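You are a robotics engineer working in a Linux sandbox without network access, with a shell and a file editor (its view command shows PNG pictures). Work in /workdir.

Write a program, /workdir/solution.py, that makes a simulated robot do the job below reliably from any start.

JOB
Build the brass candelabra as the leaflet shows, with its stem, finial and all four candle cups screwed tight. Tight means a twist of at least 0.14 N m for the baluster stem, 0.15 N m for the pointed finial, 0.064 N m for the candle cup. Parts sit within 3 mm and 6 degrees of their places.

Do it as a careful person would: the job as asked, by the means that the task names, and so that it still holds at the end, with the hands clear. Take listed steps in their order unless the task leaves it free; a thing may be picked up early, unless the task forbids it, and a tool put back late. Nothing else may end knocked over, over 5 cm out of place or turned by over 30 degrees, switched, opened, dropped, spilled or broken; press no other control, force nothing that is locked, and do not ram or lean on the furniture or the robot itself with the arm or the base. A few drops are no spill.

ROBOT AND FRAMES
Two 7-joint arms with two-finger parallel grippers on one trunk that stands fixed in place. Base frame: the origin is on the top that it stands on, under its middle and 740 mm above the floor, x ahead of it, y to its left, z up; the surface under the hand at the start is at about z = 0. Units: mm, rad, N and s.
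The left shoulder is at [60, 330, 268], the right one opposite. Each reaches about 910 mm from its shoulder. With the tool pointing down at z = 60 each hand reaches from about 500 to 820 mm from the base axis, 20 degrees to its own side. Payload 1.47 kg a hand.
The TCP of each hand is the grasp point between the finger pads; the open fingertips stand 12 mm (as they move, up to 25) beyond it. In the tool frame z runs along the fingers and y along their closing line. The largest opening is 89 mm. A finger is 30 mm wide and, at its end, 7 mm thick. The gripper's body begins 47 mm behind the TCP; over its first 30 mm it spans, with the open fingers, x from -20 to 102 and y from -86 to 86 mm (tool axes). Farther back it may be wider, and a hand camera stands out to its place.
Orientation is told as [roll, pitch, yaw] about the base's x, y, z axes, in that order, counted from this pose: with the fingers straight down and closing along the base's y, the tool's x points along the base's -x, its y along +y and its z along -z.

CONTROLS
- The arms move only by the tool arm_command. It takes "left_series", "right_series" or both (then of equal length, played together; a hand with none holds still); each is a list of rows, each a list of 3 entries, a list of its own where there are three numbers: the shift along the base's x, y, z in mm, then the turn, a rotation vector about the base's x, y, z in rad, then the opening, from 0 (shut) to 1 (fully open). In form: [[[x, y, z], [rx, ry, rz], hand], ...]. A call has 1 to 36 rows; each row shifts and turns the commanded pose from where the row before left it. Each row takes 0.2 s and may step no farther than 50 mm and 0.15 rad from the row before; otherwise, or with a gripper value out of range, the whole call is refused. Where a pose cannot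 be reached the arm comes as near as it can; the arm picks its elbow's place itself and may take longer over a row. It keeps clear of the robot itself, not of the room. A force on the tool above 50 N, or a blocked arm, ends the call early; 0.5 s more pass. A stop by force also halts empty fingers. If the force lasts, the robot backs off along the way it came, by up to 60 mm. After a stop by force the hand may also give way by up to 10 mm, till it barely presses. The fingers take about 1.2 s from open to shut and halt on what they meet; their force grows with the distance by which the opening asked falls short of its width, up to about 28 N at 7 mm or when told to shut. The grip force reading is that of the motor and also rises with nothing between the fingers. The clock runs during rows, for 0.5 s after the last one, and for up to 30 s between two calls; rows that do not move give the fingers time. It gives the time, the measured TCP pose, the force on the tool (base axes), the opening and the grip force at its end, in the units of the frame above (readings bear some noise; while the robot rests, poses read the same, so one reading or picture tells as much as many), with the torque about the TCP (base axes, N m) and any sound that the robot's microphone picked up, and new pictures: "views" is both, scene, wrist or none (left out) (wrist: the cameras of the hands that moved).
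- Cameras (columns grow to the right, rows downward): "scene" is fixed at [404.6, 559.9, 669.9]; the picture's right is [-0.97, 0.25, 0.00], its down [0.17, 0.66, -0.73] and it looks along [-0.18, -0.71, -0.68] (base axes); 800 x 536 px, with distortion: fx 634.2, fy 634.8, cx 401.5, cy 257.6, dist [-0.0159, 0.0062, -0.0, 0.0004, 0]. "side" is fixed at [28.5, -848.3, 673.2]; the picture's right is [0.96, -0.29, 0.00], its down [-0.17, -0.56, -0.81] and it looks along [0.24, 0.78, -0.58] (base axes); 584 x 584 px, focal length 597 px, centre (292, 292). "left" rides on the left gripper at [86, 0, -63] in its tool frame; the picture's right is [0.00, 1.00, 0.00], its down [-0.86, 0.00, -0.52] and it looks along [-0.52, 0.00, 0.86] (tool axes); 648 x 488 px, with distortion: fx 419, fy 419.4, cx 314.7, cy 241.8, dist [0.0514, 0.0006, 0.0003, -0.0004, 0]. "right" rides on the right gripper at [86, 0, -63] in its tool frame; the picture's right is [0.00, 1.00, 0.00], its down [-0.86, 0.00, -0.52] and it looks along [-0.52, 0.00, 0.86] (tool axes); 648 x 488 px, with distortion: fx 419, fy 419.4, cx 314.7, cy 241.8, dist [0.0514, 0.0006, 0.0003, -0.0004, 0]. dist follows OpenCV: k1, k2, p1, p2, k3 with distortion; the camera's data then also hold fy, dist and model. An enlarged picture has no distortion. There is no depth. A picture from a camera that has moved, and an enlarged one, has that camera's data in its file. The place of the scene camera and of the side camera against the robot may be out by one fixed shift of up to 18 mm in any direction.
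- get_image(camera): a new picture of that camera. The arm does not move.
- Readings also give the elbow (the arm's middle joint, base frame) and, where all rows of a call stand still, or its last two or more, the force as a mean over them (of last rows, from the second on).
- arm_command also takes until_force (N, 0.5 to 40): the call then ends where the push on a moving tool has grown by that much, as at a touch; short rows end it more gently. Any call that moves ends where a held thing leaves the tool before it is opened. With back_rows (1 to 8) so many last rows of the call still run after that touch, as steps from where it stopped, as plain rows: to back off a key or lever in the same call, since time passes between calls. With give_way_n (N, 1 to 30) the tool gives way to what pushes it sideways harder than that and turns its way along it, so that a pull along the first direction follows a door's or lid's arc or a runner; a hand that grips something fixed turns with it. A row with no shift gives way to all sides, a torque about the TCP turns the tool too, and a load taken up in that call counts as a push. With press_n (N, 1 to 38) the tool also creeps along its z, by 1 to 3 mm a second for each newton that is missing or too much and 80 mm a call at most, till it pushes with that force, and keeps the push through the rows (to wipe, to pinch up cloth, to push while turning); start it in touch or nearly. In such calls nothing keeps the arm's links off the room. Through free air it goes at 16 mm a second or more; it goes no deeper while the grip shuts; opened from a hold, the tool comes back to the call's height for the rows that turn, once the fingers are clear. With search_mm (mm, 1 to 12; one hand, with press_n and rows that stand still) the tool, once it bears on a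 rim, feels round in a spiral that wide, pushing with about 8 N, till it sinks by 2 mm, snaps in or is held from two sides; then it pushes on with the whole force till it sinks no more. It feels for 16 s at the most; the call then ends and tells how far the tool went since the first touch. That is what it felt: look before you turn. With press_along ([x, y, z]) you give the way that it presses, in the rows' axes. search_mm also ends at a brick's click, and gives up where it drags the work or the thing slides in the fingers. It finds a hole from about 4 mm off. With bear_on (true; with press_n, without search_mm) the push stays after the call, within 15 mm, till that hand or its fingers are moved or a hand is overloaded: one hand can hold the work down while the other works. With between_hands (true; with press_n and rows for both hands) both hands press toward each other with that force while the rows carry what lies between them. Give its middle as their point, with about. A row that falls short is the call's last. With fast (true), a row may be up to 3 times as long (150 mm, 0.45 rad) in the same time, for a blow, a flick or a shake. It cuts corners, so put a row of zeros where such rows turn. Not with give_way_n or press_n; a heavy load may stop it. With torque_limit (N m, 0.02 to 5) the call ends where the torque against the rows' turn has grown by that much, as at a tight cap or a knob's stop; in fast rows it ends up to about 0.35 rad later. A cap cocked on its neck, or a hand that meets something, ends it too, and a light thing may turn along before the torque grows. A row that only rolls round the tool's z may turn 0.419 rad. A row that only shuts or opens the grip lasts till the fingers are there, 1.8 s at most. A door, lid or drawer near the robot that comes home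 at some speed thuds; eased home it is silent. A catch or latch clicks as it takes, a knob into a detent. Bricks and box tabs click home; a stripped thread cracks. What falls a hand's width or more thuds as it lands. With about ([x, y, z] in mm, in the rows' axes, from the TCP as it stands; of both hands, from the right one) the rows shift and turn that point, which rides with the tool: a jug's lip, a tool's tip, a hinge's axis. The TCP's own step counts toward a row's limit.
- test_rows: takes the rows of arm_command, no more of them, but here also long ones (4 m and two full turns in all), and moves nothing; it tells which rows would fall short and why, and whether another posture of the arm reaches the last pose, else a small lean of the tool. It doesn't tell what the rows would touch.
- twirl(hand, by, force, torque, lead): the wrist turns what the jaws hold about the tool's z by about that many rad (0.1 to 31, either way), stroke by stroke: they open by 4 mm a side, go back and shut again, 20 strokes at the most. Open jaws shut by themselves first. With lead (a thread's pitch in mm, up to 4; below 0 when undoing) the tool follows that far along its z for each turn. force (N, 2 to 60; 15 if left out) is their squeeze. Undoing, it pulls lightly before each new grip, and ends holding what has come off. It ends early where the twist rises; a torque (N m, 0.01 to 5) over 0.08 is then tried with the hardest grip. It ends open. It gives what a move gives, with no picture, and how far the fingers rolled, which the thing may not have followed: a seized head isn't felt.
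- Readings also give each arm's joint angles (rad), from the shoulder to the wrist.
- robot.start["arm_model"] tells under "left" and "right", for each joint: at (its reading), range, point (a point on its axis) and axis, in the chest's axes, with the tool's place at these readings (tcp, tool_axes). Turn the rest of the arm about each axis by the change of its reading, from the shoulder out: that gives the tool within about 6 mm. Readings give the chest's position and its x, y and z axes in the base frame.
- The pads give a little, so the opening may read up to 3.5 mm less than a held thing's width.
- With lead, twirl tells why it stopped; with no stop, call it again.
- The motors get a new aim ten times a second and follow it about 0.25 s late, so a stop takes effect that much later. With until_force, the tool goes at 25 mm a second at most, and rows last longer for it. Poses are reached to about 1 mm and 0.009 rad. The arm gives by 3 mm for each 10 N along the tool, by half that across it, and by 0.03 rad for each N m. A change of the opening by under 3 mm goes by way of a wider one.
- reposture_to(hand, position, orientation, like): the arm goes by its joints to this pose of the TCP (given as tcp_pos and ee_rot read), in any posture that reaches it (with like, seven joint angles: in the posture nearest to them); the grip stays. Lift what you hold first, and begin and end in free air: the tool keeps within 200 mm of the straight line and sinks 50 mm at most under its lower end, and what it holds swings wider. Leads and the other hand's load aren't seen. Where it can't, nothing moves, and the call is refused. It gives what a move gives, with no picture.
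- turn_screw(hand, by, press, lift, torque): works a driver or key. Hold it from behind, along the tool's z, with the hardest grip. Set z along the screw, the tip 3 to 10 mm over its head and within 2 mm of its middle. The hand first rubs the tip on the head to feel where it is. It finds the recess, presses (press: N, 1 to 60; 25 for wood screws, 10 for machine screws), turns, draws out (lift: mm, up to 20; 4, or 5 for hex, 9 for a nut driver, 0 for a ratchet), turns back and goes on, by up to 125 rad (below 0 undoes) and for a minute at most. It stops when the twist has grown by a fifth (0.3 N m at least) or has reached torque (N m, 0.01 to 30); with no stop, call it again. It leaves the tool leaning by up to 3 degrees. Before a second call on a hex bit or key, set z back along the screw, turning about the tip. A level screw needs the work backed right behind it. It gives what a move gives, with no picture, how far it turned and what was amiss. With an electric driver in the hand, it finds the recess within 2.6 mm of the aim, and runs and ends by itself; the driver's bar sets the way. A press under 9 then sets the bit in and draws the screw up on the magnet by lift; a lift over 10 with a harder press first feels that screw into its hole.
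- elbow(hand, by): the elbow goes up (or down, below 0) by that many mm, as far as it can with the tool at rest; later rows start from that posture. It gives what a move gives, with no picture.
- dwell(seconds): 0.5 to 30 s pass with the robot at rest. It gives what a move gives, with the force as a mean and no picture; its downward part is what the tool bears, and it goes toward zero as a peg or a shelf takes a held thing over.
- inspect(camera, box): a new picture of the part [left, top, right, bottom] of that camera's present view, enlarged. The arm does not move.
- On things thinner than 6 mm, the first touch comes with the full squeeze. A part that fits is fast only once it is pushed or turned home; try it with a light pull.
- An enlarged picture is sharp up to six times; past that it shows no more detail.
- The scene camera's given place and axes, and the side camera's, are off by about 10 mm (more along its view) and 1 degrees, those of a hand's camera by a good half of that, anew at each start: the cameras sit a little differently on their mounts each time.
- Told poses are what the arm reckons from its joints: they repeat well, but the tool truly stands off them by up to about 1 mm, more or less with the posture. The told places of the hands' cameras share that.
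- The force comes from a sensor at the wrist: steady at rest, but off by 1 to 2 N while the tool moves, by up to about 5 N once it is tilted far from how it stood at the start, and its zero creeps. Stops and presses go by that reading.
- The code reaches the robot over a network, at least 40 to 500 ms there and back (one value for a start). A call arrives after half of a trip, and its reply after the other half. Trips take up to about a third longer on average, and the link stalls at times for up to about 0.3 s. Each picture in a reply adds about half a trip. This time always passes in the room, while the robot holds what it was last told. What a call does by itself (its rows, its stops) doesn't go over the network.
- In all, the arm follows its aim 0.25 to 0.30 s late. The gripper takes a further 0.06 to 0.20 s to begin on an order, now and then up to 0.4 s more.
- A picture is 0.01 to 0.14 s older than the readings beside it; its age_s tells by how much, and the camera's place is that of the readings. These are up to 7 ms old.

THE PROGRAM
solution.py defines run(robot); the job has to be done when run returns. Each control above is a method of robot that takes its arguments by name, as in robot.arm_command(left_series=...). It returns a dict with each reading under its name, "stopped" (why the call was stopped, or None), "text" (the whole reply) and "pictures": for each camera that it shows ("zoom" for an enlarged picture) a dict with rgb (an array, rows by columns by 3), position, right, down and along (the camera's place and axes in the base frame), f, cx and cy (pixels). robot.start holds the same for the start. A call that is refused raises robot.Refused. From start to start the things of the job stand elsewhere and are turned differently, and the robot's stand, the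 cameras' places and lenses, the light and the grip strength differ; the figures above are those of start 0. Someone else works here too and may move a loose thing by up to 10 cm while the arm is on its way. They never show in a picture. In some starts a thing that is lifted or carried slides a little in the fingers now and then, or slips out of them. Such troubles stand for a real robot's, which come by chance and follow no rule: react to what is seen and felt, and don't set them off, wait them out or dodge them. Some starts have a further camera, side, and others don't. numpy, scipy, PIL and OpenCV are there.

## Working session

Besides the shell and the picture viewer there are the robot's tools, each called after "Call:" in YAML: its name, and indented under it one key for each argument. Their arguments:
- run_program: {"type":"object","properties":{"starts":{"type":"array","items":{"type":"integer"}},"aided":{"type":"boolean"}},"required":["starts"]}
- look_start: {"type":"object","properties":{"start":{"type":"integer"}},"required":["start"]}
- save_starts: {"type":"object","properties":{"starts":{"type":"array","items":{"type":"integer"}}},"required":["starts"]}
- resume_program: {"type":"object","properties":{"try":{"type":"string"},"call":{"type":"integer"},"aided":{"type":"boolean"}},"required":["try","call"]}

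Start 0 reads:
t: 0.0
left_tcp_pos: [386.8, -67.3, 318.6]
left_ee_rot: [0.0, 0.0, 0.004]
left_force: [0.0, 0.0, 0.0]
left_wrist_torque: [0.0, 0.0, 0.0]
left_finger_gap: 88.9
left_grasp_force: 0.0
left_joint angles: [0.822, 0.12, 0.066, 1.637, -0.007, 1.384, -2.25]
left_elbow: [116.9, 264.1, 552.8]
right_tcp_pos: [348.2, -537.6, 327.3]
right_ee_rot: [0.0, 0.0, 0.002]
right_force: [0.0, 0.0, 0.0]
right_wrist_torque: [0.0, 0.0, 0.0]
right_finger_gap: 88.9
right_grasp_force: 0.0
right_joint angles: [-0.977, -0.44, 0.279, 2.162, 0.119, 1.407, 2.398]
right_elbow: [28.0, -256.0, 555.0]
chest position: [0.3, -0.2, 268.0]
chest axes: [[1.0, 0.0004, 0.0], [-0.0004, 1.0, 0.0], [0.0, 0.0, 1.0]]
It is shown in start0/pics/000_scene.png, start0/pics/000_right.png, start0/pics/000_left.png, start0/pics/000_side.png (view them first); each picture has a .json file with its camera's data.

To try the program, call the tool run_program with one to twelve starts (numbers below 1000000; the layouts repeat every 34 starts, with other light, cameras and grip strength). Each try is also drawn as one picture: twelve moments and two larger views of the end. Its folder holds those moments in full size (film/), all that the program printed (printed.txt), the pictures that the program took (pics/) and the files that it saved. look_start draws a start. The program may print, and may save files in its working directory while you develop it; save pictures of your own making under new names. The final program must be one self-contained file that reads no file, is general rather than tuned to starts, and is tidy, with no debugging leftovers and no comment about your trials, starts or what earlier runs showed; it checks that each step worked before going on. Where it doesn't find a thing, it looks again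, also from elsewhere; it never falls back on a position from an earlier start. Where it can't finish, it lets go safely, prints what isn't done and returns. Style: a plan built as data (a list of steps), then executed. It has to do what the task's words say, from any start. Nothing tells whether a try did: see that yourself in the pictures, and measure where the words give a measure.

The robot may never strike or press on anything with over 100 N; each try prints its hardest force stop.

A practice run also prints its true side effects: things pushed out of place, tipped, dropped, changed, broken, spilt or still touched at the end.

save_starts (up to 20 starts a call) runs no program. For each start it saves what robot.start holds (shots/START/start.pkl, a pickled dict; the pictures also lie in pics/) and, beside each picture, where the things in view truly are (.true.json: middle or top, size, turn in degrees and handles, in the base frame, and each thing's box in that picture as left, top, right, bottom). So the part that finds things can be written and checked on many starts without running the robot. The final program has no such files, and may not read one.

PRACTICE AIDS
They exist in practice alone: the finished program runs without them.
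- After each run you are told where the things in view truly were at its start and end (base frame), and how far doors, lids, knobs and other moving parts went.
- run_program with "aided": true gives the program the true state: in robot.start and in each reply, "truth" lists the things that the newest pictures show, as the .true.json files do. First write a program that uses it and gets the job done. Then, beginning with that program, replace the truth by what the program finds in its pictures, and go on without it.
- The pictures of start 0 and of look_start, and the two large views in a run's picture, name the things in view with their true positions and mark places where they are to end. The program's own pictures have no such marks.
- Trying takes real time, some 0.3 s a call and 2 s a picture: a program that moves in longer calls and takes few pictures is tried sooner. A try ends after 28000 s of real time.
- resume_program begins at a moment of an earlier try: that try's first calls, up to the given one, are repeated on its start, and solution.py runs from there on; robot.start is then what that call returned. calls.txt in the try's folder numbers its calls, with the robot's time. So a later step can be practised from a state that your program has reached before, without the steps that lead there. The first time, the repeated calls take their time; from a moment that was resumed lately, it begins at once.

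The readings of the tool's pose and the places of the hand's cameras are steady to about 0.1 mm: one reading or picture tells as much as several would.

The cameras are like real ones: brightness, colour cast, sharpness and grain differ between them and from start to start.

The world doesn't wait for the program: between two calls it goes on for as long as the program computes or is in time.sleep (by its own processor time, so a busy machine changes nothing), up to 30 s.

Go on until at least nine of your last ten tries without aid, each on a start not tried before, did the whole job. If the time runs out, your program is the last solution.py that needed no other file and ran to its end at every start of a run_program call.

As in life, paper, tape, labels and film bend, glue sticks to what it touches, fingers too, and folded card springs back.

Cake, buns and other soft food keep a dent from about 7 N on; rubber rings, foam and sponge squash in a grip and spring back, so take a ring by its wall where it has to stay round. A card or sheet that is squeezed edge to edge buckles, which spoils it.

```bash
cd /workdir; ls -laR . | head -50; cat start0/pics/*.json; nproc; free -g; python3 -V; pip list 2>/dev/null
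```

```text
.:
total 16
drwxr-xr-x  4 agent agent 4096 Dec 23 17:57 .
drwxr-xr-x 22 root  root  4096 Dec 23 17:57 ..
drwxr-xr-x  2 agent agent 4096 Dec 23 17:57 pics
drwxr-xr-x  3 agent agent 4096 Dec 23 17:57 start0

./pics:
total 8
drwxr-xr-x 2 agent agent 4096 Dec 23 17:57 .
drwxr-xr-x 4 agent agent 4096 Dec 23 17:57 ..

./start0:
total 12
drwxr-xr-x 3 agent agent 4096 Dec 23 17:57 .
drwxr-xr-x 4 agent agent 4096 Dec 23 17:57 ..
drwxr-xr-x 2 agent agent 4096 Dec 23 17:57 pics

./start0/pics:
total 1892
drwxr-xr-x 2 agent agent   4096 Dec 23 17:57 .
drwxr-xr-x 3 agent agent   4096 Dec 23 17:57 ..
-rw-r--r-- 1 agent agent    271 Jan  1  1970 000_left.json
-rw-r--r-- 1 agent agent 347769 Jan  1  1970 000_left.png
-rw-r--r-- 1 agent agent    270 Jan  1  1970 000_right.json
-rw-r--r-- 1 agent agent 437919 Jan  1  1970 000_right.png
-rw-r--r-- 1 agent agent    271 Jan  1  1970 000_scene.json
-rw-r--r-- 1 agent agent 663209 Jan  1  1970 000_scene.png
-rw-r--r-- 1 agent agent    193 Jan  1  1970 000_side.json
-rw-r--r-- 1 agent agent 459412 Jan  1  1970 000_side.png
{"position": [300.1, -68.6, 382.1], "right": [-0.0017, 1.0, -0.0004], "down": [0.8563, 0.0016, 0.5166], "along": [0.5166, 0.0006, -0.8563], "f": 419.0, "cx": 314.7, "cy": 241.8, "fy": 419.4, "dist": [0.0514, 0.0006, 0.0003, -0.0004, 0], "model": "radial", "age_s": 0.046}{"position": [262.0, -538.4, 390.5], "right": [0.0001, 1.0, 0.001], "down": [0.8564, -0.0006, 0.5163], "along": [0.5163, 0.0008, -0.8564], "f": 419.0, "cx": 314.7, "cy": 241.8, "fy": 419.4, "dist": [0.0514, 0.0006, 0.0003, -0.0004, 0], "model": "radial", "age_s": 0.041}{"position": [404.6, 559.9, 669.9], "right": [-0.9686, 0.2485, 0.0], "down": [0.1695, 0.6609, -0.7311], "along": [-0.1817, -0.7082, -0.6823], "f": 634.2, "cx": 401.5, "cy": 257.6, "fy":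 634.8, "dist": [-0.0159, 0.0062, -0.0, 0.0004, 0], "model": "radial", "age_s": 0.099}{"position": [28.5, -848.3, 673.2], "right": [0.9568, -0.2908, 0.0], "down": [-0.1689, -0.5559, -0.8139], "along": [0.2367, 0.7788, -0.581], "f": 597.3, "cx": 292.0, "cy": 292.0, "age_s": 0.09}2
               total        used        free      shared  buff/cache   available
Mem:               3           0           3           0           0           3
Swap:              0           0           0
Python 3.13.15
```

View /workdir/start0/pics/000_scene.png

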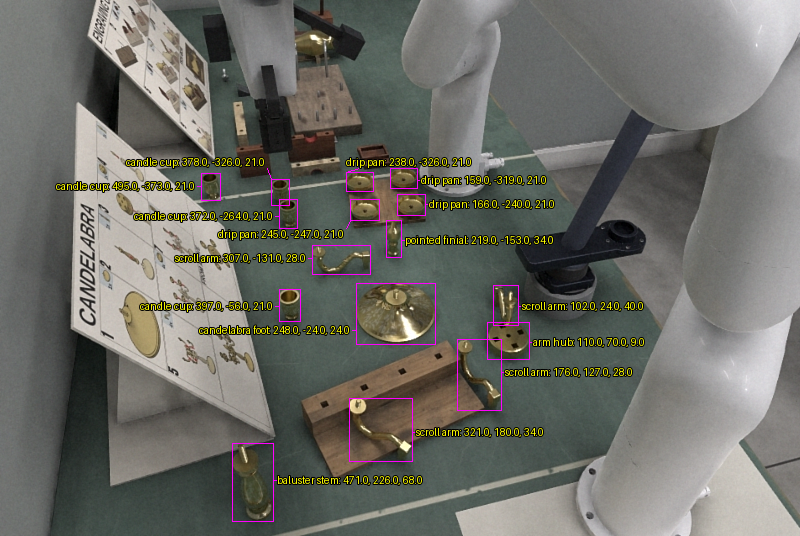

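View /workdir/start0/pics/000_right.png

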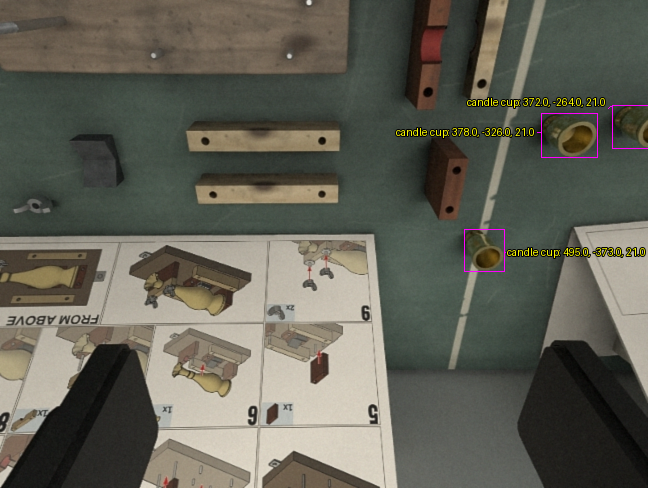

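View /workdir/start0/pics/000_left.png

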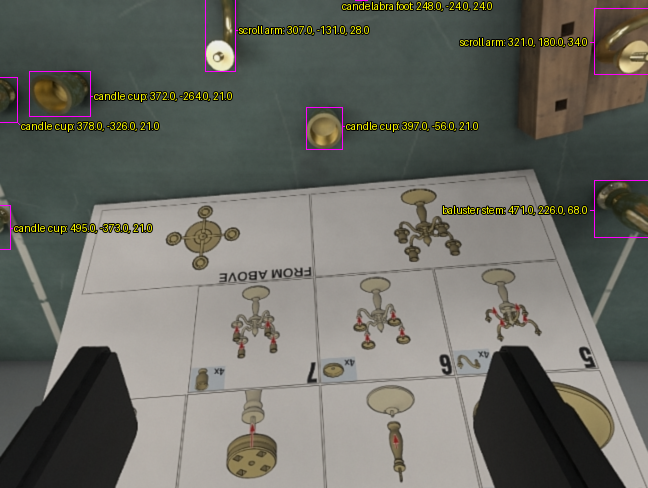

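View /workdir/start0/pics/000_side.png

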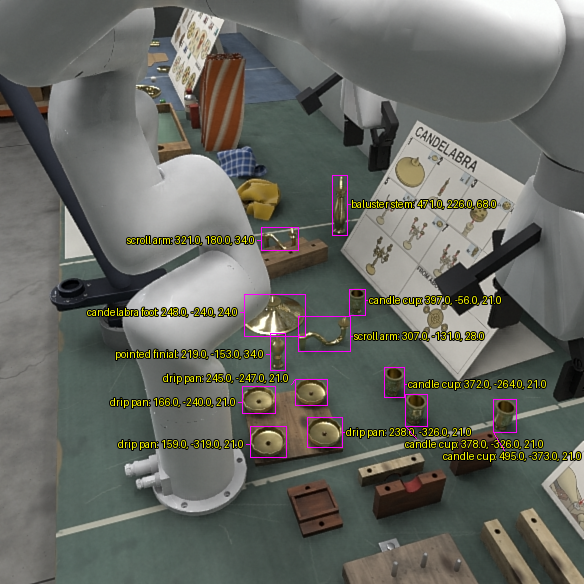

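Call:
save_starts:
  starts: [0,1,2,3,4,5,6,7,8,9,10,11,12,13,14,15,16,17,18,19]

```text
shots/0: start.pkl, pics/000_scene.true.json, pics/000_right.true.json, pics/000_left.true.json, pics/000_side.true.json
shots/1: start.pkl, pics/000_scene.true.json, pics/000_right.true.json, pics/000_left.true.json, pics/000_side.true.json
shots/2: start.pkl, pics/000_scene.true.json, pics/000_right.true.json, pics/000_left.true.json, pics/000_side.true.json
shots/3: start.pkl, pics/000_scene.true.json, pics/000_right.true.json, pics/000_left.true.json, pics/000_side.true.json
shots/4: start.pkl, pics/000_scene.true.json, pics/000_right.true.json, pics/000_left.true.json, pics/000_side.true.json
shots/5: start.pkl, pics/000_scene.true.json, pics/000_right.true.json, pics/000_left.true.json, pics/000_side.true.json
shots/6: start.pkl, pics/000_scene.true.json, pics/000_right.true.json, pics/000_left.true.json, pics/000_side.true.json
shots/7: start.pkl, pics/000_scene.true.json, pics/000_right.true.json, pics/000_left.true.json, pics/000_side.true.json
shots/8: start.pkl, pics/000_scene.true.json, pics/000_right.true.json, pics/000_left.true.json, pics/000_side.true.json
shots/9: start.pkl, pics/000_scene.true.json, pics/000_right.true.json, pics/000_left.true.json, pics/000_side.true.json
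shots/10: start.pkl, pics/000_scene.true.json, pics/000_right.true.json, pics/000_left.true.json, pics/000_side.true.json
shots/11: start.pkl, pics/000_scene.true.json, pics/000_right.true.json, pics/000_left.true.json, pics/000_side.true.json
shots/12: start.pkl, pics/000_scene.true.json, pics/000_right.true.json, pics/000_left.true.json, pics/000_side.true.json
shots/13: start.pkl, pics/000_scene.true.json, pics/000_right.true.json, pics/000_left.true.json, pics/000_side.true.json
shots/14: start.pkl, pics/000_scene.true.json, pics/000_right.true.json, pics/000_left.true.json, pics/000_side.true.json
shots/15: start.pkl, pics/000_scene.true.json, pics/000_right.true.json, pics/000_left.true.json, pics/000_side.true.json
shots/16: start.pkl, pics/000_scene.true.json, pics/000_right.true.json, pics/000_left.true.json, pics/000_side.true.json
shots/17: start.pkl, pics/000_scene.true.json, pics/000_right.true.json, pics/000_left.true.json, pics/000_side.true.json
shots/18: start.pkl, pics/000_scene.true.json, pics/000_right.true.json, pics/000_left.true.json, pics/000_side.true.json
shots/19: start.pkl, pics/000_scene.true.json, pics/000_right.true.json, pics/000_left.true.json, pics/000_side.true.json
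```

```bash
cd /workdir; python3 -c "
import numpy, scipy, cv2, PIL
print(numpy.__version__, scipy.__version__, cv2.__version__, PIL.__version__)
import pkgutil
print([m.name for m in pkgutil.iter_modules() if 'site-packages' in str(m.module_finder)])
"; which gcc g++ cc clang; lscpu | head -30; df -h .
```

```text
2.3.5 1.16.1 4.12.0 12.3.0
['OpenGL', 'PIL', 'absl', 'etils', 'fsspec', 'glfw', 'importlib_resources', 'mujoco', 'numpy', 'scipy', 'typing_extensions', 'zipp']
Filesystem      Size  Used Avail Use% Mounted on
/dev/vda        252G  1.5G   80G   2% /which: no gcc in (/usr/local/sbin:/usr/local/bin:/usr/sbin:/usr/bin:/sbin:/bin)
which: no g++ in (/usr/local/sbin:/usr/local/bin:/usr/sbin:/usr/bin:/sbin:/bin)
which: no cc in (/usr/local/sbin:/usr/local/bin:/usr/sbin:/usr/bin:/sbin:/bin)
which: no clang in (/usr/local/sbin:/usr/local/bin:/usr/sbin:/usr/bin:/sbin:/bin)
bash: lscpu: command not found
```

Call:
save_starts:
  starts: [20,21,22,23,24,25,26,27,28,29,30,31,32,33,34,35,36,37,38,39]

```text
shots/20: start.pkl, pics/000_scene.true.json, pics/000_right.true.json, pics/000_left.true.json, pics/000_side.true.json
shots/21: start.pkl, pics/000_scene.true.json, pics/000_right.true.json, pics/000_left.true.json, pics/000_side.true.json
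shots/22: start.pkl, pics/000_scene.true.json, pics/000_right.true.json, pics/000_left.true.json, pics/000_side.true.json
shots/23: start.pkl, pics/000_scene.true.json, pics/000_right.true.json, pics/000_left.true.json, pics/000_side.true.json
shots/24: start.pkl, pics/000_scene.true.json, pics/000_right.true.json, pics/000_left.true.json, pics/000_side.true.json
shots/25: start.pkl, pics/000_scene.true.json, pics/000_right.true.json, pics/000_left.true.json, pics/000_side.true.json
shots/26: start.pkl, pics/000_scene.true.json, pics/000_right.true.json, pics/000_left.true.json, pics/000_side.true.json
shots/27: start.pkl, pics/000_scene.true.json, pics/000_right.true.json, pics/000_left.true.json, pics/000_side.true.json
shots/28: start.pkl, pics/000_scene.true.json, pics/000_right.true.json, pics/000_left.true.json, pics/000_side.true.json
shots/29: start.pkl, pics/000_scene.true.json, pics/000_right.true.json, pics/000_left.true.json, pics/000_side.true.json
shots/30: start.pkl, pics/000_scene.true.json, pics/000_right.true.json, pics/000_left.true.json, pics/000_side.true.json
shots/31: start.pkl, pics/000_scene.true.json, pics/000_right.true.json, pics/000_left.true.json, pics/000_side.true.json
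shots/32: start.pkl, pics/000_scene.true.json, pics/000_right.true.json, pics/000_left.true.json, pics/000_side.true.json
shots/33: start.pkl, pics/000_scene.true.json, pics/000_right.true.json, pics/000_left.true.json, pics/000_side.true.json
shots/34: start.pkl, pics/000_scene.true.json, pics/000_right.true.json, pics/000_left.true.json, pics/000_side.true.json
shots/35: start.pkl, pics/000_scene.true.json, pics/000_right.true.json, pics/000_left.true.json, pics/000_side.true.json
shots/36: start.pkl, pics/000_scene.true.json, pics/000_right.true.json, pics/000_left.true.json, pics/000_side.true.json
shots/37: start.pkl, pics/000_scene.true.json, pics/000_right.true.json, pics/000_left.true.json, pics/000_side.true.json
shots/38: start.pkl, pics/000_scene.true.json, pics/000_right.true.json, pics/000_left.true.json, pics/000_side.true.json
shots/39: start.pkl, pics/000_scene.true.json, pics/000_right.true.json, pics/000_left.true.json, pics/000_side.true.json
```

```bash
cd /workdir; mkdir -p dev view; python3 -c "
import cv2, numpy as np
for k in range(0,36,6):
    ims=[]
    for s in range(k,k+6):
        im=cv2.imread(f'shots/{s}/pics/000_scene.png'); cv2.putText(im,str(s),(10,30),0,1,(0,255,255),2); ims.append(im)
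    print([i.shape for i in ims])
    ims=[cv2.resize(i,(800,536)) for i in ims]
    cv2.imwrite(f'view/scenes{k}.png',np.vstack([np.hstack(ims[i:i+2]) for i in (0,2,4)]))
"
python3 -c "
import json,pickle,glob,os
for s in range(40):
    st=pickle.load(open(f'shots/{s}/start.pkl','rb'))
    T={}
    for f in glob.glob(f'shots/{s}/pics/*.true.json'):
        for t in json.load(open(f))['things']:
            T[(t['name'],tuple(t['centre']))]=t
    print(s,[k for k in st if k in ('scene','side','left','right')],st['left_tcp_pos'],st['right_tcp_pos'],len(T))
    print('   ',' | '.join(f\"{k[0].split()[-1]} {int(k[1][0])},{int(k[1][1])},{int(k[1][2])}\"+(f\" y{int(T[k]['yaw'])} t{T[k]['tilt']}\" if T[k]['tilt'] or 'scroll' in k[0] else '') for k in sorted(T)))
    print('   ',{k[0].split()[-1]:T[k]['size'] for k in sorted(T)}) if s<6 else 0
"
```

```text
[(536, 800, 3), (536, 800, 3), (536, 800, 3), (536, 800, 3), (536, 800, 3), (536, 800, 3)]
[(536, 800, 3), (536, 800, 3), (536, 800, 3), (536, 800, 3), (536, 800, 3), (536, 800, 3)]
[(536, 800, 3), (536, 800, 3), (536, 800, 3), (536, 800, 3), (536, 800, 3), (536, 800, 3)]
[(536, 800, 3), (536, 800, 3), (536, 800, 3), (536, 800, 3), (536, 800, 3), (536, 800, 3)]
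[(536, 800, 3), (536, 800, 3), (536, 800, 3), (536, 800, 3), (536, 800, 3), (536, 800, 3)]
[(536, 800, 3), (536, 800, 3), (536, 800, 3), (536, 800, 3), (536, 800, 3), (536, 800, 3)]
0 [] [386.8, -67.3, 318.6] [348.2, -537.6, 327.3] 16
    hub 110,70,9 | stem 471,226,68 | foot 248,-24,24 | cup 372,-264,21 | cup 378,-326,21 | cup 397,-56,21 | cup 495,-373,21 | pan 159,-319,21 | pan 166,-240,21 | pan 238,-326,21 | pan 245,-247,21 | finial 219,-153,34 | arm 102,24,40 y79 t21 | arm 176,127,28 y-76 t1 | arm 307,-131,28 y-4 t1 | arm 321,180,34 y-48 t10
    {'hub': [55.0, 55.0, 18.0], 'stem': [30.0, 30.0, 135.0], 'foot': [116.0, 116.0, 48.0], 'cup': [29.0, 29.0, 41.0], 'pan': [48.0, 48.0, 10.0], 'finial': [24.0, 24.0, 68.0], 'arm': [88.0, 20.0, 60.0]}
1 [] [462.6, 6.3, 339.6] [359.6, -292.7, 331.3] 16
    hub 410,-222,9 | stem 344,-159,68 | foot 320,-49,24 | cup 52,-104,21 | cup 142,-54,21 | cup 175,-153,21 | cup 533,-336,21 | pan 239,-313,21 | pan 246,-234,21 | pan 319,-320,21 | pan 326,-241,21 | finial 445,-375,34 | arm 77,125,8 y81 t82 | arm 307,289,28 y-152 t1 | arm 457,70,28 y-157 t1 | arm 503,206,28 y102 t1
    {'hub': [55.0, 55.0, 18.0], 'stem': [30.0, 30.0, 135.0], 'foot': [116.0, 116.0, 48.0], 'cup': [29.0, 29.0, 41.0], 'pan': [48.0, 48.0, 10.0], 'finial': [24.0, 24.0, 68.0], 'arm': [88.0, 20.0, 60.0]}
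2 [] [356.8, 162.0, 349.5] [382.5, -82.4, 291.4] 16
    hub 445,-91,9 | stem 363,61,68 | foot 159,109,24 | cup 170,-127,21 | cup 398,126,21 | cup 417,187,21 | cup 496,152,21 | pan 253,-86,21 | pan 258,-165,21 | pan 333,-81,21 | pan 338,-160,21 | finial 542,-213,34 | arm 172,423,28 y13 t1 | arm 185,250,28 y-63 t1 | arm 448,316,28 y-85 t1 | arm 501,387,28 y-165 t1
    {'hub': [55.0, 55.0, 18.0], 'stem': [30.0, 30.0, 135.0], 'foot': [116.0, 116.0, 48.0], 'cup': [29.0, 29.0, 41.0], 'pan': [48.0, 48.0, 10.0], 'finial': [24.0, 24.0, 68.0], 'arm': [88.0, 20.0, 60.0]}
3 [] [459.2, 56.4, 246.5] [443.0, -315.2, 250.6] 16
    hub 394,108,9 | stem 479,197,68 | foot 261,86,24 | cup 399,-46,21 | cup 433,32,21 | cup 499,-250,21 | cup 558,-235,21 | pan 241,-231,21 | pan 278,-160,21 | pan 312,-268,21 | pan 349,-197,21 | finial 162,-58,34 | arm 153,-10,28 y4 t1 | arm 155,185,28 y173 t1 | arm 318,-65,28 y-44 t1 | arm 432,306,8 y30 t82
    {'hub': [55.0, 55.0, 18.0], 'stem': [30.0, 30.0, 135.0], 'foot': [116.0, 116.0, 48.0], 'cup': [29.0, 29.0, 41.0], 'pan': [48.0, 48.0, 10.0], 'finial': [24.0, 24.0, 68.0], 'arm': [88.0, 20.0, 60.0]}
4 [] [384.0, 74.7, 297.3] [377.0, -267.9, 295.0] 16
    hub 222,11,9 | stem 520,285,68 | foot 388,2,24 | cup 254,-276,21 | cup 366,-280,21 | cup 425,-195,21 | cup 513,-316,21 | pan 261,-204,21 | pan 270,-125,21 | pan 340,-213,21 | pan 350,-134,21 | finial 433,246,34 | arm 173,215,12 y86 t74 | arm 237,296,34 y-50 t10 | arm 390,158,28 y-5 t1 | arm 490,72,28 y100 t1
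    {'hub': [55.0, 55.0, 18.0], 'stem': [30.0, 30.0, 135.0], 'foot': [116.0, 116.0, 48.0], 'cup': [29.0, 29.0, 41.0], 'pan': [48.0, 48.0, 10.0], 'finial': [24.0, 24.0, 68.0], 'arm': [88.0, 20.0, 60.0]}
5 [] [454.8, 86.5, 248.7] [411.7, -384.1, 304.7] 16
    hub 464,35,9 | stem 477,174,68 | foot 192,41,24 | cup 297,21,21 | cup 361,-138,21 | cup 419,-67,21 | cup 480,-127,21 | pan 210,-234,21 | pan 233,-311,21 | pan 287,-212,21 | pan 310,-288,21 | finial 417,-173,34 | arm 190,245,28 y-121 t1 | arm 216,-88,28 y157 t1 | arm 379,7,28 y120 t1 | arm 411,124,28 y-174 t1
    {'hub': [55.0, 55.0, 18.0], 'stem': [30.0, 30.0, 135.0], 'foot': [116.0, 116.0, 48.0], 'cup': [29.0, 29.0, 41.0], 'pan': [48.0, 48.0, 10.0], 'finial': [24.0, 24.0, 68.0], 'arm': [88.0, 20.0, 60.0]}
6 [] [462.4, -22.3, 244.2] [415.5, -437.8, 342.9] 16
    hub 147,-116,9 | stem 233,-17,68 | foot 346,-76,24 | cup 311,26,21 | cup 363,-315,21 | cup 448,-222,21 | cup 498,-345,21 | pan 219,-345,21 | pan 221,-265,21 | pan 299,-347,21 | pan 301,-267,21 | finial 245,-169,34 | arm 164,211,28 y-88 t1 | arm 321,234,28 y-122 t1 | arm 435,177,34 y120 t10 | arm 465,-58,28 y-56 t1
7 [] [388.6, 44.4, 295.2] [458.3, -338.7, 264.2] 16
    hub 353,-68,9 | stem 230,-64,68 | foot 145,68,24 | cup 76,-115,21 | cup 250,-169,21 | cup 407,-218,21 | cup 422,-159,21 | pan 210,-331,21 | pan 210,-251,21 | pan 290,-332,21 | pan 290,-252,21 | finial 145,-279,34 | arm 119,-53,28 y168 t1 | arm 188,241,36 y117 t0 | arm 336,-85,18 y100 t72 | arm 391,-3,28 y33 t1
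8 [] [402.2, 228.7, 313.1] [379.5, -97.4, 337.5] 16
    hub 466,160,9 | stem 325,12,68 | foot 317,139,24 | cup 208,-78,21 | cup 427,83,21 | cup 474,-93,21 | cup 523,-165,21 | pan 270,-72,21 | pan 277,-152,21 | pan 350,-66,21 | pan 356,-146,21 | finial 421,-169,34 | arm 134,244,28 y40 t1 | arm 199,141,28 y-146 t1 | arm 211,368,8 y84 t82 | arm 471,397,28 y-74 t1
9 [] [445.9, 123.7, 250.6] [411.6, -292.3, 266.1] 16
    hub 419,120,9 | stem 287,120,68 | foot 141,32,24 | cup 210,140,21 | cup 260,31,21 | cup 280,-142,21 | cup 396,-225,21 | pan 206,-281,21 | pan 207,-201,21 | pan 286,-282,21 | pan 287,-202,21 | finial 120,-109,34 | arm 105,218,28 y-85 t1 | arm 168,211,8 y82 t82 | arm 278,-86,28 y-178 t1 | arm 358,340,28 y167 t1
10 [] [446.7, 460.0, 275.9] [389.6, 34.9, 286.4] 16
    hub 427,287,9 | stem 462,548,68 | foot 234,281,24 | cup 358,43,21 | cup 447,82,21 | cup 509,37,21 | cup 594,47,21 | pan 204,101,21 | pan 215,21,21 | pan 283,111,21 | pan 294,32,21 | finial 471,197,34 | arm 117,562,28 y36 t1 | arm 126,439,28 y-30 t1 | arm 285,477,36 y-18 t1 | arm 378,278,12 y-59 t114
11 [] [462.0, 31.5, 327.1] [394.0, -360.6, 269.9] 16
    hub 443,129,9 | stem 411,36,68 | foot 294,-31,24 | cup 285,-304,21 | cup 462,-227,21 | cup 462,-168,21 | cup 485,-320,21 | pan 250,-164,21 | pan 257,-244,21 | pan 329,-156,21 | pan 337,-236,21 | finial 96,-78,34 | arm 155,-37,28 y-86 t1 | arm 169,152,28 y-82 t1 | arm 296,144,28 y152 t1 | arm 455,-85,28 y172 t1
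12 [] [387.1, 56.8, 318.4] [377.4, -268.7, 350.5] 16
    hub 430,-122,9 | stem 437,7,68 | foot 306,62,24 | cup 31,-198,21 | cup 336,-83,21 | cup 361,-313,21 | cup 435,-212,21 | pan 251,-158,21 | pan 252,-238,21 | pan 331,-156,21 | pan 332,-236,21 | finial 196,-103,34 | arm 156,86,28 y16 t1 | arm 160,172,28 y114 t1 | arm 204,-14,28 y-89 t1 | arm 258,266,36 y154 t1
13 [] [386.8, 61.1, 285.2] [379.8, -309.8, 290.6] 16
    hub 482,79,9 | stem 501,159,68 | foot 332,80,24 | cup 134,-217,21 | cup 231,-105,21 | cup 455,-136,21 | cup 472,-314,21 | pan 245,-206,21 | pan 252,-286,21 | pan 324,-199,21 | pan 331,-278,21 | finial 329,-53,34 | arm 152,238,28 y-25 t1 | arm 195,89,28 y71 t1 | arm 343,315,28 y-10 t1 | arm 354,-102,28 y-180 t1
14 [] [442.7, 133.0, 252.5] [403.9, -226.0, 275.0] 16
    hub 448,128,9 | stem 276,79,68 | foot 389,14,24 | cup 187,-107,21 | cup 322,-137,21 | cup 417,-253,21 | cup 499,-106,21 | pan 198,-207,21 | pan 207,-287,21 | pan 278,-199,21 | pan 286,-278,21 | finial 500,-283,34 | arm 160,46,28 y-150 t1 | arm 315,136,28 y-6 t1 | arm 333,262,36 y-2 t1 | arm 528,308,28 y10 t1
15 [] [348.0, 179.6, 350.2] [356.1, -162.2, 349.4] 16
    hub 364,240,9 | stem 475,407,68 | foot 305,104,24 | cup 155,34,21 | cup 332,-75,21 | cup 436,41,21 | cup 518,-182,21 | pan 146,-98,21 | pan 177,-171,21 | pan 220,-67,21 | pan 251,-141,21 | finial 431,244,34 | arm 183,105,28 y130 t1 | arm 197,333,12 y-154 t80 | arm 319,430,28 y-138 t1 | arm 433,150,28 y-45 t1
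16 [] [461.4, -35.3, 220.6] [396.6, -488.7, 289.8] 16
    hub 488,-60,9 | stem 479,205,68 | foot 311,-30,24 | cup 398,-327,21 | cup 404,-178,21 | cup 451,-366,21 | cup 457,-190,21 | pan 167,-233,21 | pan 177,-313,21 | pan 247,-224,21 | pan 256,-303,21 | finial 154,16,34 | arm 175,82,28 y-5 t1 | arm 201,269,28 y-87 t1 | arm 269,-139,28 y-22 t1 | arm 469,22,28 y90 t1
17 [] [381.4, 89.7, 321.9] [402.1, -230.1, 305.4] 16
    hub 373,-81,9 | stem 239,153,68 | foot 322,46,24 | cup 135,-245,21 | cup 168,-101,21 | cup 451,-250,21 | cup 452,-326,21 | pan 240,-250,21 | pan 240,-170,21 | pan 320,-250,21 | pan 320,-170,21 | finial 466,148,34 | arm 141,21,28 y6 t1 | arm 223,17,28 y-88 t1 | arm 347,-75,17 y74 t59 | arm 352,323,28 y174 t1
18 [] [460.7, 46.5, 246.8] [429.7, -464.8, 316.4] 16
    hub 382,85,9 | stem 157,1,68 | foot 264,35,24 | cup 342,-90,21 | cup 367,-248,21 | cup 418,-131,21 | cup 471,-275,21 | pan 201,-261,21 | pan 214,-182,21 | pan 280,-274,21 | pan 293,-195,21 | finial 363,-195,34 | arm 106,221,28 y11 t1 | arm 420,314,28 y-24 t1 | arm 422,218,28 y-95 t1 | arm 441,-4,28 y-170 t1
19 [] [453.5, 91.5, 281.7] [478.7, -348.0, 284.4] 16
    hub 129,-37,9 | stem 134,64,68 | foot 300,-28,24 | cup 67,-148,21 | cup 307,93,21 | cup 459,-250,21 | cup 459,-188,21 | pan 251,-243,21 | pan 255,-163,21 | pan 331,-247,21 | pan 335,-167,21 | finial 427,-133,34 | arm 144,138,28 y39 t1 | arm 326,155,28 y17 t1 | arm 469,11,28 y140 t1 | arm 491,189,28 y-130 t1
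20 [] [386.8, -60.1, 292.9] [417.9, -485.0, 257.0] 16
    hub 190,-140,9 | stem 139,58,68 | foot 324,-103,24 | cup 421,-257,21 | cup 479,-350,21 | cup 479,-26,21 | cup 492,-274,21 | pan 236,-306,21 | pan 264,-231,21 | pan 311,-334,21 | pan 339,-260,21 | finial 300,107,34 | arm 167,208,28 y48 t1 | arm 202,-41,28 y-68 t1 | arm 433,212,28 y-92 t1 | arm 454,-157,28 y-77 t1
21 [] [384.1, 75.6, 293.4] [466.9, -335.2, 271.2] 16
    hub 390,119,9 | stem 309,65,68 | foot 341,-56,24 | cup 150,-186,21 | cup 444,-263,21 | cup 445,-85,21 | cup 445,23,21 | pan 214,-192,21 | pan 216,-272,21 | pan 294,-190,21 | pan 296,-269,21 | finial 375,-277,34 | arm 129,207,28 y-10 t1 | arm 166,65,28 y-111 t1 | arm 307,126,28 y36 t1 | arm 472,313,12 y-47 t93
22 [] [372.0, 122.4, 343.8] [399.9, -233.8, 286.3] 16
    hub 485,-225,9 | stem 383,-200,68 | foot 396,34,24 | cup 174,-60,21 | cup 185,19,21 | cup 250,34,21 | cup 427,-144,21 | pan 183,-190,21 | pan 206,-266,21 | pan 260,-167,21 | pan 282,-243,21 | finial 580,-280,34 | arm 227,280,12 y-110 t78 | arm 272,-66,28 y-1 t1 | arm 343,163,28 y18 t1 | arm 389,286,28 y164 t1
23 [] [385.6, 67.5, 331.8] [361.2, -289.7, 349.6] 16
    hub 437,21,9 | stem 467,-104,68 | foot 294,-30,24 | cup 121,-77,21 | cup 268,102,21 | cup 446,-202,21 | cup 463,-311,21 | pan 237,-221,21 | pan 284,-156,21 | pan 301,-268,21 | pan 348,-203,21 | finial 190,49,34 | arm 164,254,8 y174 t82 | arm 170,137,28 y167 t1 | arm 311,155,28 y-2 t1 | arm 371,275,36 y-141 t1
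24 [] [446.1, 123.7, 273.3] [383.6, -257.5, 295.2] 16
    hub 139,73,9 | stem 461,-59,68 | foot 324,32,24 | cup 346,-140,21 | cup 427,76,21 | cup 433,-241,21 | cup 456,-132,21 | pan 129,-218,21 | pan 161,-145,21 | pan 202,-251,21 | pan 235,-178,21 | finial 396,161,34 | arm 149,7,28 y36 t1 | arm 208,304,10 y142 t80 | arm 327,312,36 y-172 t1 | arm 476,304,28 y65 t1
25 [] [454.7, -87.4, 247.4] [365.2, -554.2, 350.3] 16
    hub 448,-231,9 | stem 259,18,68 | foot 274,-140,24 | cup 134,-146,21 | cup 187,-408,21 | cup 433,-389,21 | cup 514,-398,21 | pan 273,-285,21 | pan 287,-364,21 | pan 351,-271,21 | pan 365,-350,21 | finial 454,-336,34 | arm 161,128,28 y138 t1 | arm 187,208,28 y175 t1 | arm 188,-7,28 y142 t1 | arm 468,150,28 y64 t1
26 [] [449.9, 109.8, 269.9] [415.3, -204.1, 311.9] 16
    hub 456,158,9 | stem 489,238,68 | foot 219,30,24 | cup 120,-90,21 | cup 330,-3,21 | cup 376,-218,21 | cup 483,-72,21 | pan 225,-178,21 | pan 225,-98,21 | pan 305,-178,21 | pan 305,-98,21 | finial 429,-138,34 | arm 170,155,28 y162 t1 | arm 268,183,28 y47 t1 | arm 301,381,28 y21 t1 | arm 510,106,8 y-107 t82
27 [] [359.3, 156.1, 338.3] [427.0, -178.7, 277.4] 16
    hub 396,-214,9 | stem 427,147,68 | foot 204,-35,24 | cup 322,-38,21 | cup 342,-92,21 | cup 359,133,21 | cup 517,-263,21 | pan 211,-169,21 | pan 215,-248,21 | pan 291,-165,21 | pan 295,-245,21 | finial 441,38,34 | arm 177,232,28 y69 t1 | arm 188,95,28 y-162 t1 | arm 259,296,12 y-25 t78 | arm 476,294,28 y117 t1
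28 [] [470.4, 413.2, 259.8] [533.6, -31.1, 249.7] 16
    hub 433,257,9 | stem 137,112,68 | foot 308,198,24 | cup 401,48,21 | cup 430,-106,21 | cup 488,61,21 | cup 531,-62,21 | pan 242,49,21 | pan 245,-31,21 | pan 322,51,21 | pan 325,-28,21 | finial 490,431,34 | arm 146,473,28 y23 t1 | arm 164,207,28 y-152 t1 | arm 305,518,28 y21 t1 | arm 334,345,28 y-93 t1
29 [] [421.4, 191.9, 274.3] [456.8, -216.3, 264.6] 16
    hub 477,138,9 | stem 375,211,68 | foot 193,107,24 | cup 238,-36,21 | cup 467,-71,21 | cup 468,-228,21 | cup 504,-122,21 | pan 310,-145,21 | pan 319,-66,21 | pan 390,-154,21 | pan 399,-75,21 | finial 389,65,34 | arm 239,452,28 y-141 t1 | arm 246,237,28 y0 t1 | arm 346,18,28 y5 t1 | arm 417,123,28 y154 t1
30 [] [428.2, 174.1, 288.9] [347.6, -182.2, 340.6] 16
    hub 429,111,9 | stem 388,184,68 | foot 320,87,24 | cup 257,-19,21 | cup 319,-26,21 | cup 435,-4,21 | cup 453,-106,21 | pan 248,-179,21 | pan 255,-99,21 | pan 328,-186,21 | pan 334,-106,21 | finial 421,280,34 | arm 171,136,28 y151 t1 | arm 245,212,28 y-4 t1 | arm 372,439,28 y-41 t1 | arm 401,337,30 y-14 t7
31 [] [390.4, -30.9, 294.5] [402.9, -498.1, 303.9] 16
    hub 482,-87,9 | stem 288,29,68 | foot 317,-85,24 | cup 193,-207,21 | cup 450,-157,21 | cup 487,-220,21 | cup 541,-346,21 | pan 312,-307,21 | pan 330,-229,21 | pan 389,-326,21 | pan 408,-248,21 | finial 423,-408,34 | arm 178,157,28 y176 t1 | arm 180,-90,28 y-145 t1 | arm 217,244,28 y-138 t1 | arm 508,25,28 y101 t1
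32 [] [397.0, 238.2, 290.6] [490.1, -89.4, 279.6] 16
    hub 256,235,9 | stem 417,173,68 | foot 311,93,24 | cup 331,239,21 | cup 430,51,21 | cup 477,-130,21 | cup 492,64,21 | pan 170,-67,21 | pan 179,-147,21 | pan 249,-58,21 | pan 258,-138,21 | finial 488,196,34 | arm 130,231,28 y-6 t1 | arm 155,59,28 y-89 t1 | arm 159,419,28 y-131 t1 | arm 301,417,28 y-7 t1
33 [] [461.8, 34.8, 220.3] [445.9, -460.1, 275.8] 16
    hub 461,-224,9 | stem 438,317,68 | foot 188,-68,24 | cup 334,-80,21 | cup 357,-321,21 | cup 384,-180,21 | cup 509,-347,21 | pan 148,-257,21 | pan 177,-332,21 | pan 223,-229,21 | pan 251,-304,21 | finial 406,-85,34 | arm 171,146,28 y102 t1 | arm 319,77,28 y-153 t1 | arm 356,258,12 y114 t79 | arm 468,178,28 y84 t1
34 [] [386.3, -64.5, 334.0] [415.2, -488.2, 243.6] 16
    hub 110,70,9 | stem 471,226,68 | foot 248,-24,24 | cup 372,-264,21 | cup 378,-326,21 | cup 397,-56,21 | cup 495,-373,21 | pan 159,-319,21 | pan 166,-240,21 | pan 238,-326,21 | pan 245,-247,21 | finial 219,-153,34 | arm 102,24,40 y79 t21 | arm 176,127,28 y-76 t1 | arm 307,-131,28 y-4 t1 | arm 321,180,34 y-48 t10
35 [] [462.9, 7.0, 320.0] [421.5, -377.3, 285.6] 16
    hub 410,-222,9 | stem 344,-159,68 | foot 320,-49,24 | cup 52,-104,21 | cup 142,-54,21 | cup 175,-153,21 | cup 533,-336,21 | pan 239,-313,21 | pan 246,-234,21 | pan 319,-321,21 | pan 326,-241,21 | finial 444,-375,34 | arm 77,125,8 y81 t82 | arm 307,289,28 y-152 t1 | arm 457,70,28 y-157 t1 | arm 503,206,28 y102 t1
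36 [] [356.0, 162.7, 317.6] [376.4, -107.2, 313.6] 16
    hub 445,-91,9 | stem 363,61,68 | foot 159,109,24 | cup 170,-127,21 | cup 398,126,21 | cup 417,187,21 | cup 496,152,21 | pan 253,-85,21 | pan 258,-165,21 | pan 333,-80,21 | pan 338,-160,21 | finial 542,-213,34 | arm 172,423,28 y13 t1 | arm 185,250,28 y-63 t1 | arm 447,316,28 y-85 t1 | arm 501,387,28 y-165 t1
37 [] [381.1, 92.0, 306.4] [387.3, -253.8, 280.2] 16
    hub 394,108,9 | stem 479,197,68 | foot 261,86,24 | cup 399,-46,21 | cup 433,32,21 | cup 499,-250,21 | cup 558,-235,21 | pan 241,-231,21 | pan 278,-160,21 | pan 312,-268,21 | pan 349,-197,21 | finial 162,-58,34 | arm 153,-10,28 y4 t1 | arm 155,185,28 y173 t1 | arm 318,-65,28 y-44 t1 | arm 432,306,8 y30 t82
38 [] [542.3, 80.3, 277.1] [345.1, -308.7, 343.7] 16
    hub 222,11,9 | stem 520,285,68 | foot 388,2,24 | cup 254,-276,21 | cup 366,-280,21 | cup 425,-195,21 | cup 513,-316,21 | pan 261,-204,21 | pan 270,-125,21 | pan 340,-213,21 | pan 350,-134,21 | finial 433,246,34 | arm 173,215,12 y86 t74 | arm 237,296,34 y-50 t10 | arm 390,158,28 y-5 t1 | arm 490,72,28 y100 t1
39 [] [458.3, 64.1, 265.1] [389.7, -250.0, 328.3] 16
    hub 464,35,9 | stem 477,174,68 | foot 192,41,24 | cup 297,21,21 | cup 361,-138,21 | cup 419,-66,21 | cup 480,-127,21 | pan 211,-234,21 | pan 233,-311,21 | pan 287,-211,21 | pan 310,-288,21 | finial 417,-173,34 | arm 190,245,28 y-121 t1 | arm 216,-88,28 y157 t1 | arm 379,7,28 y120 t1 | arm 411,124,28 y-174 t1
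```

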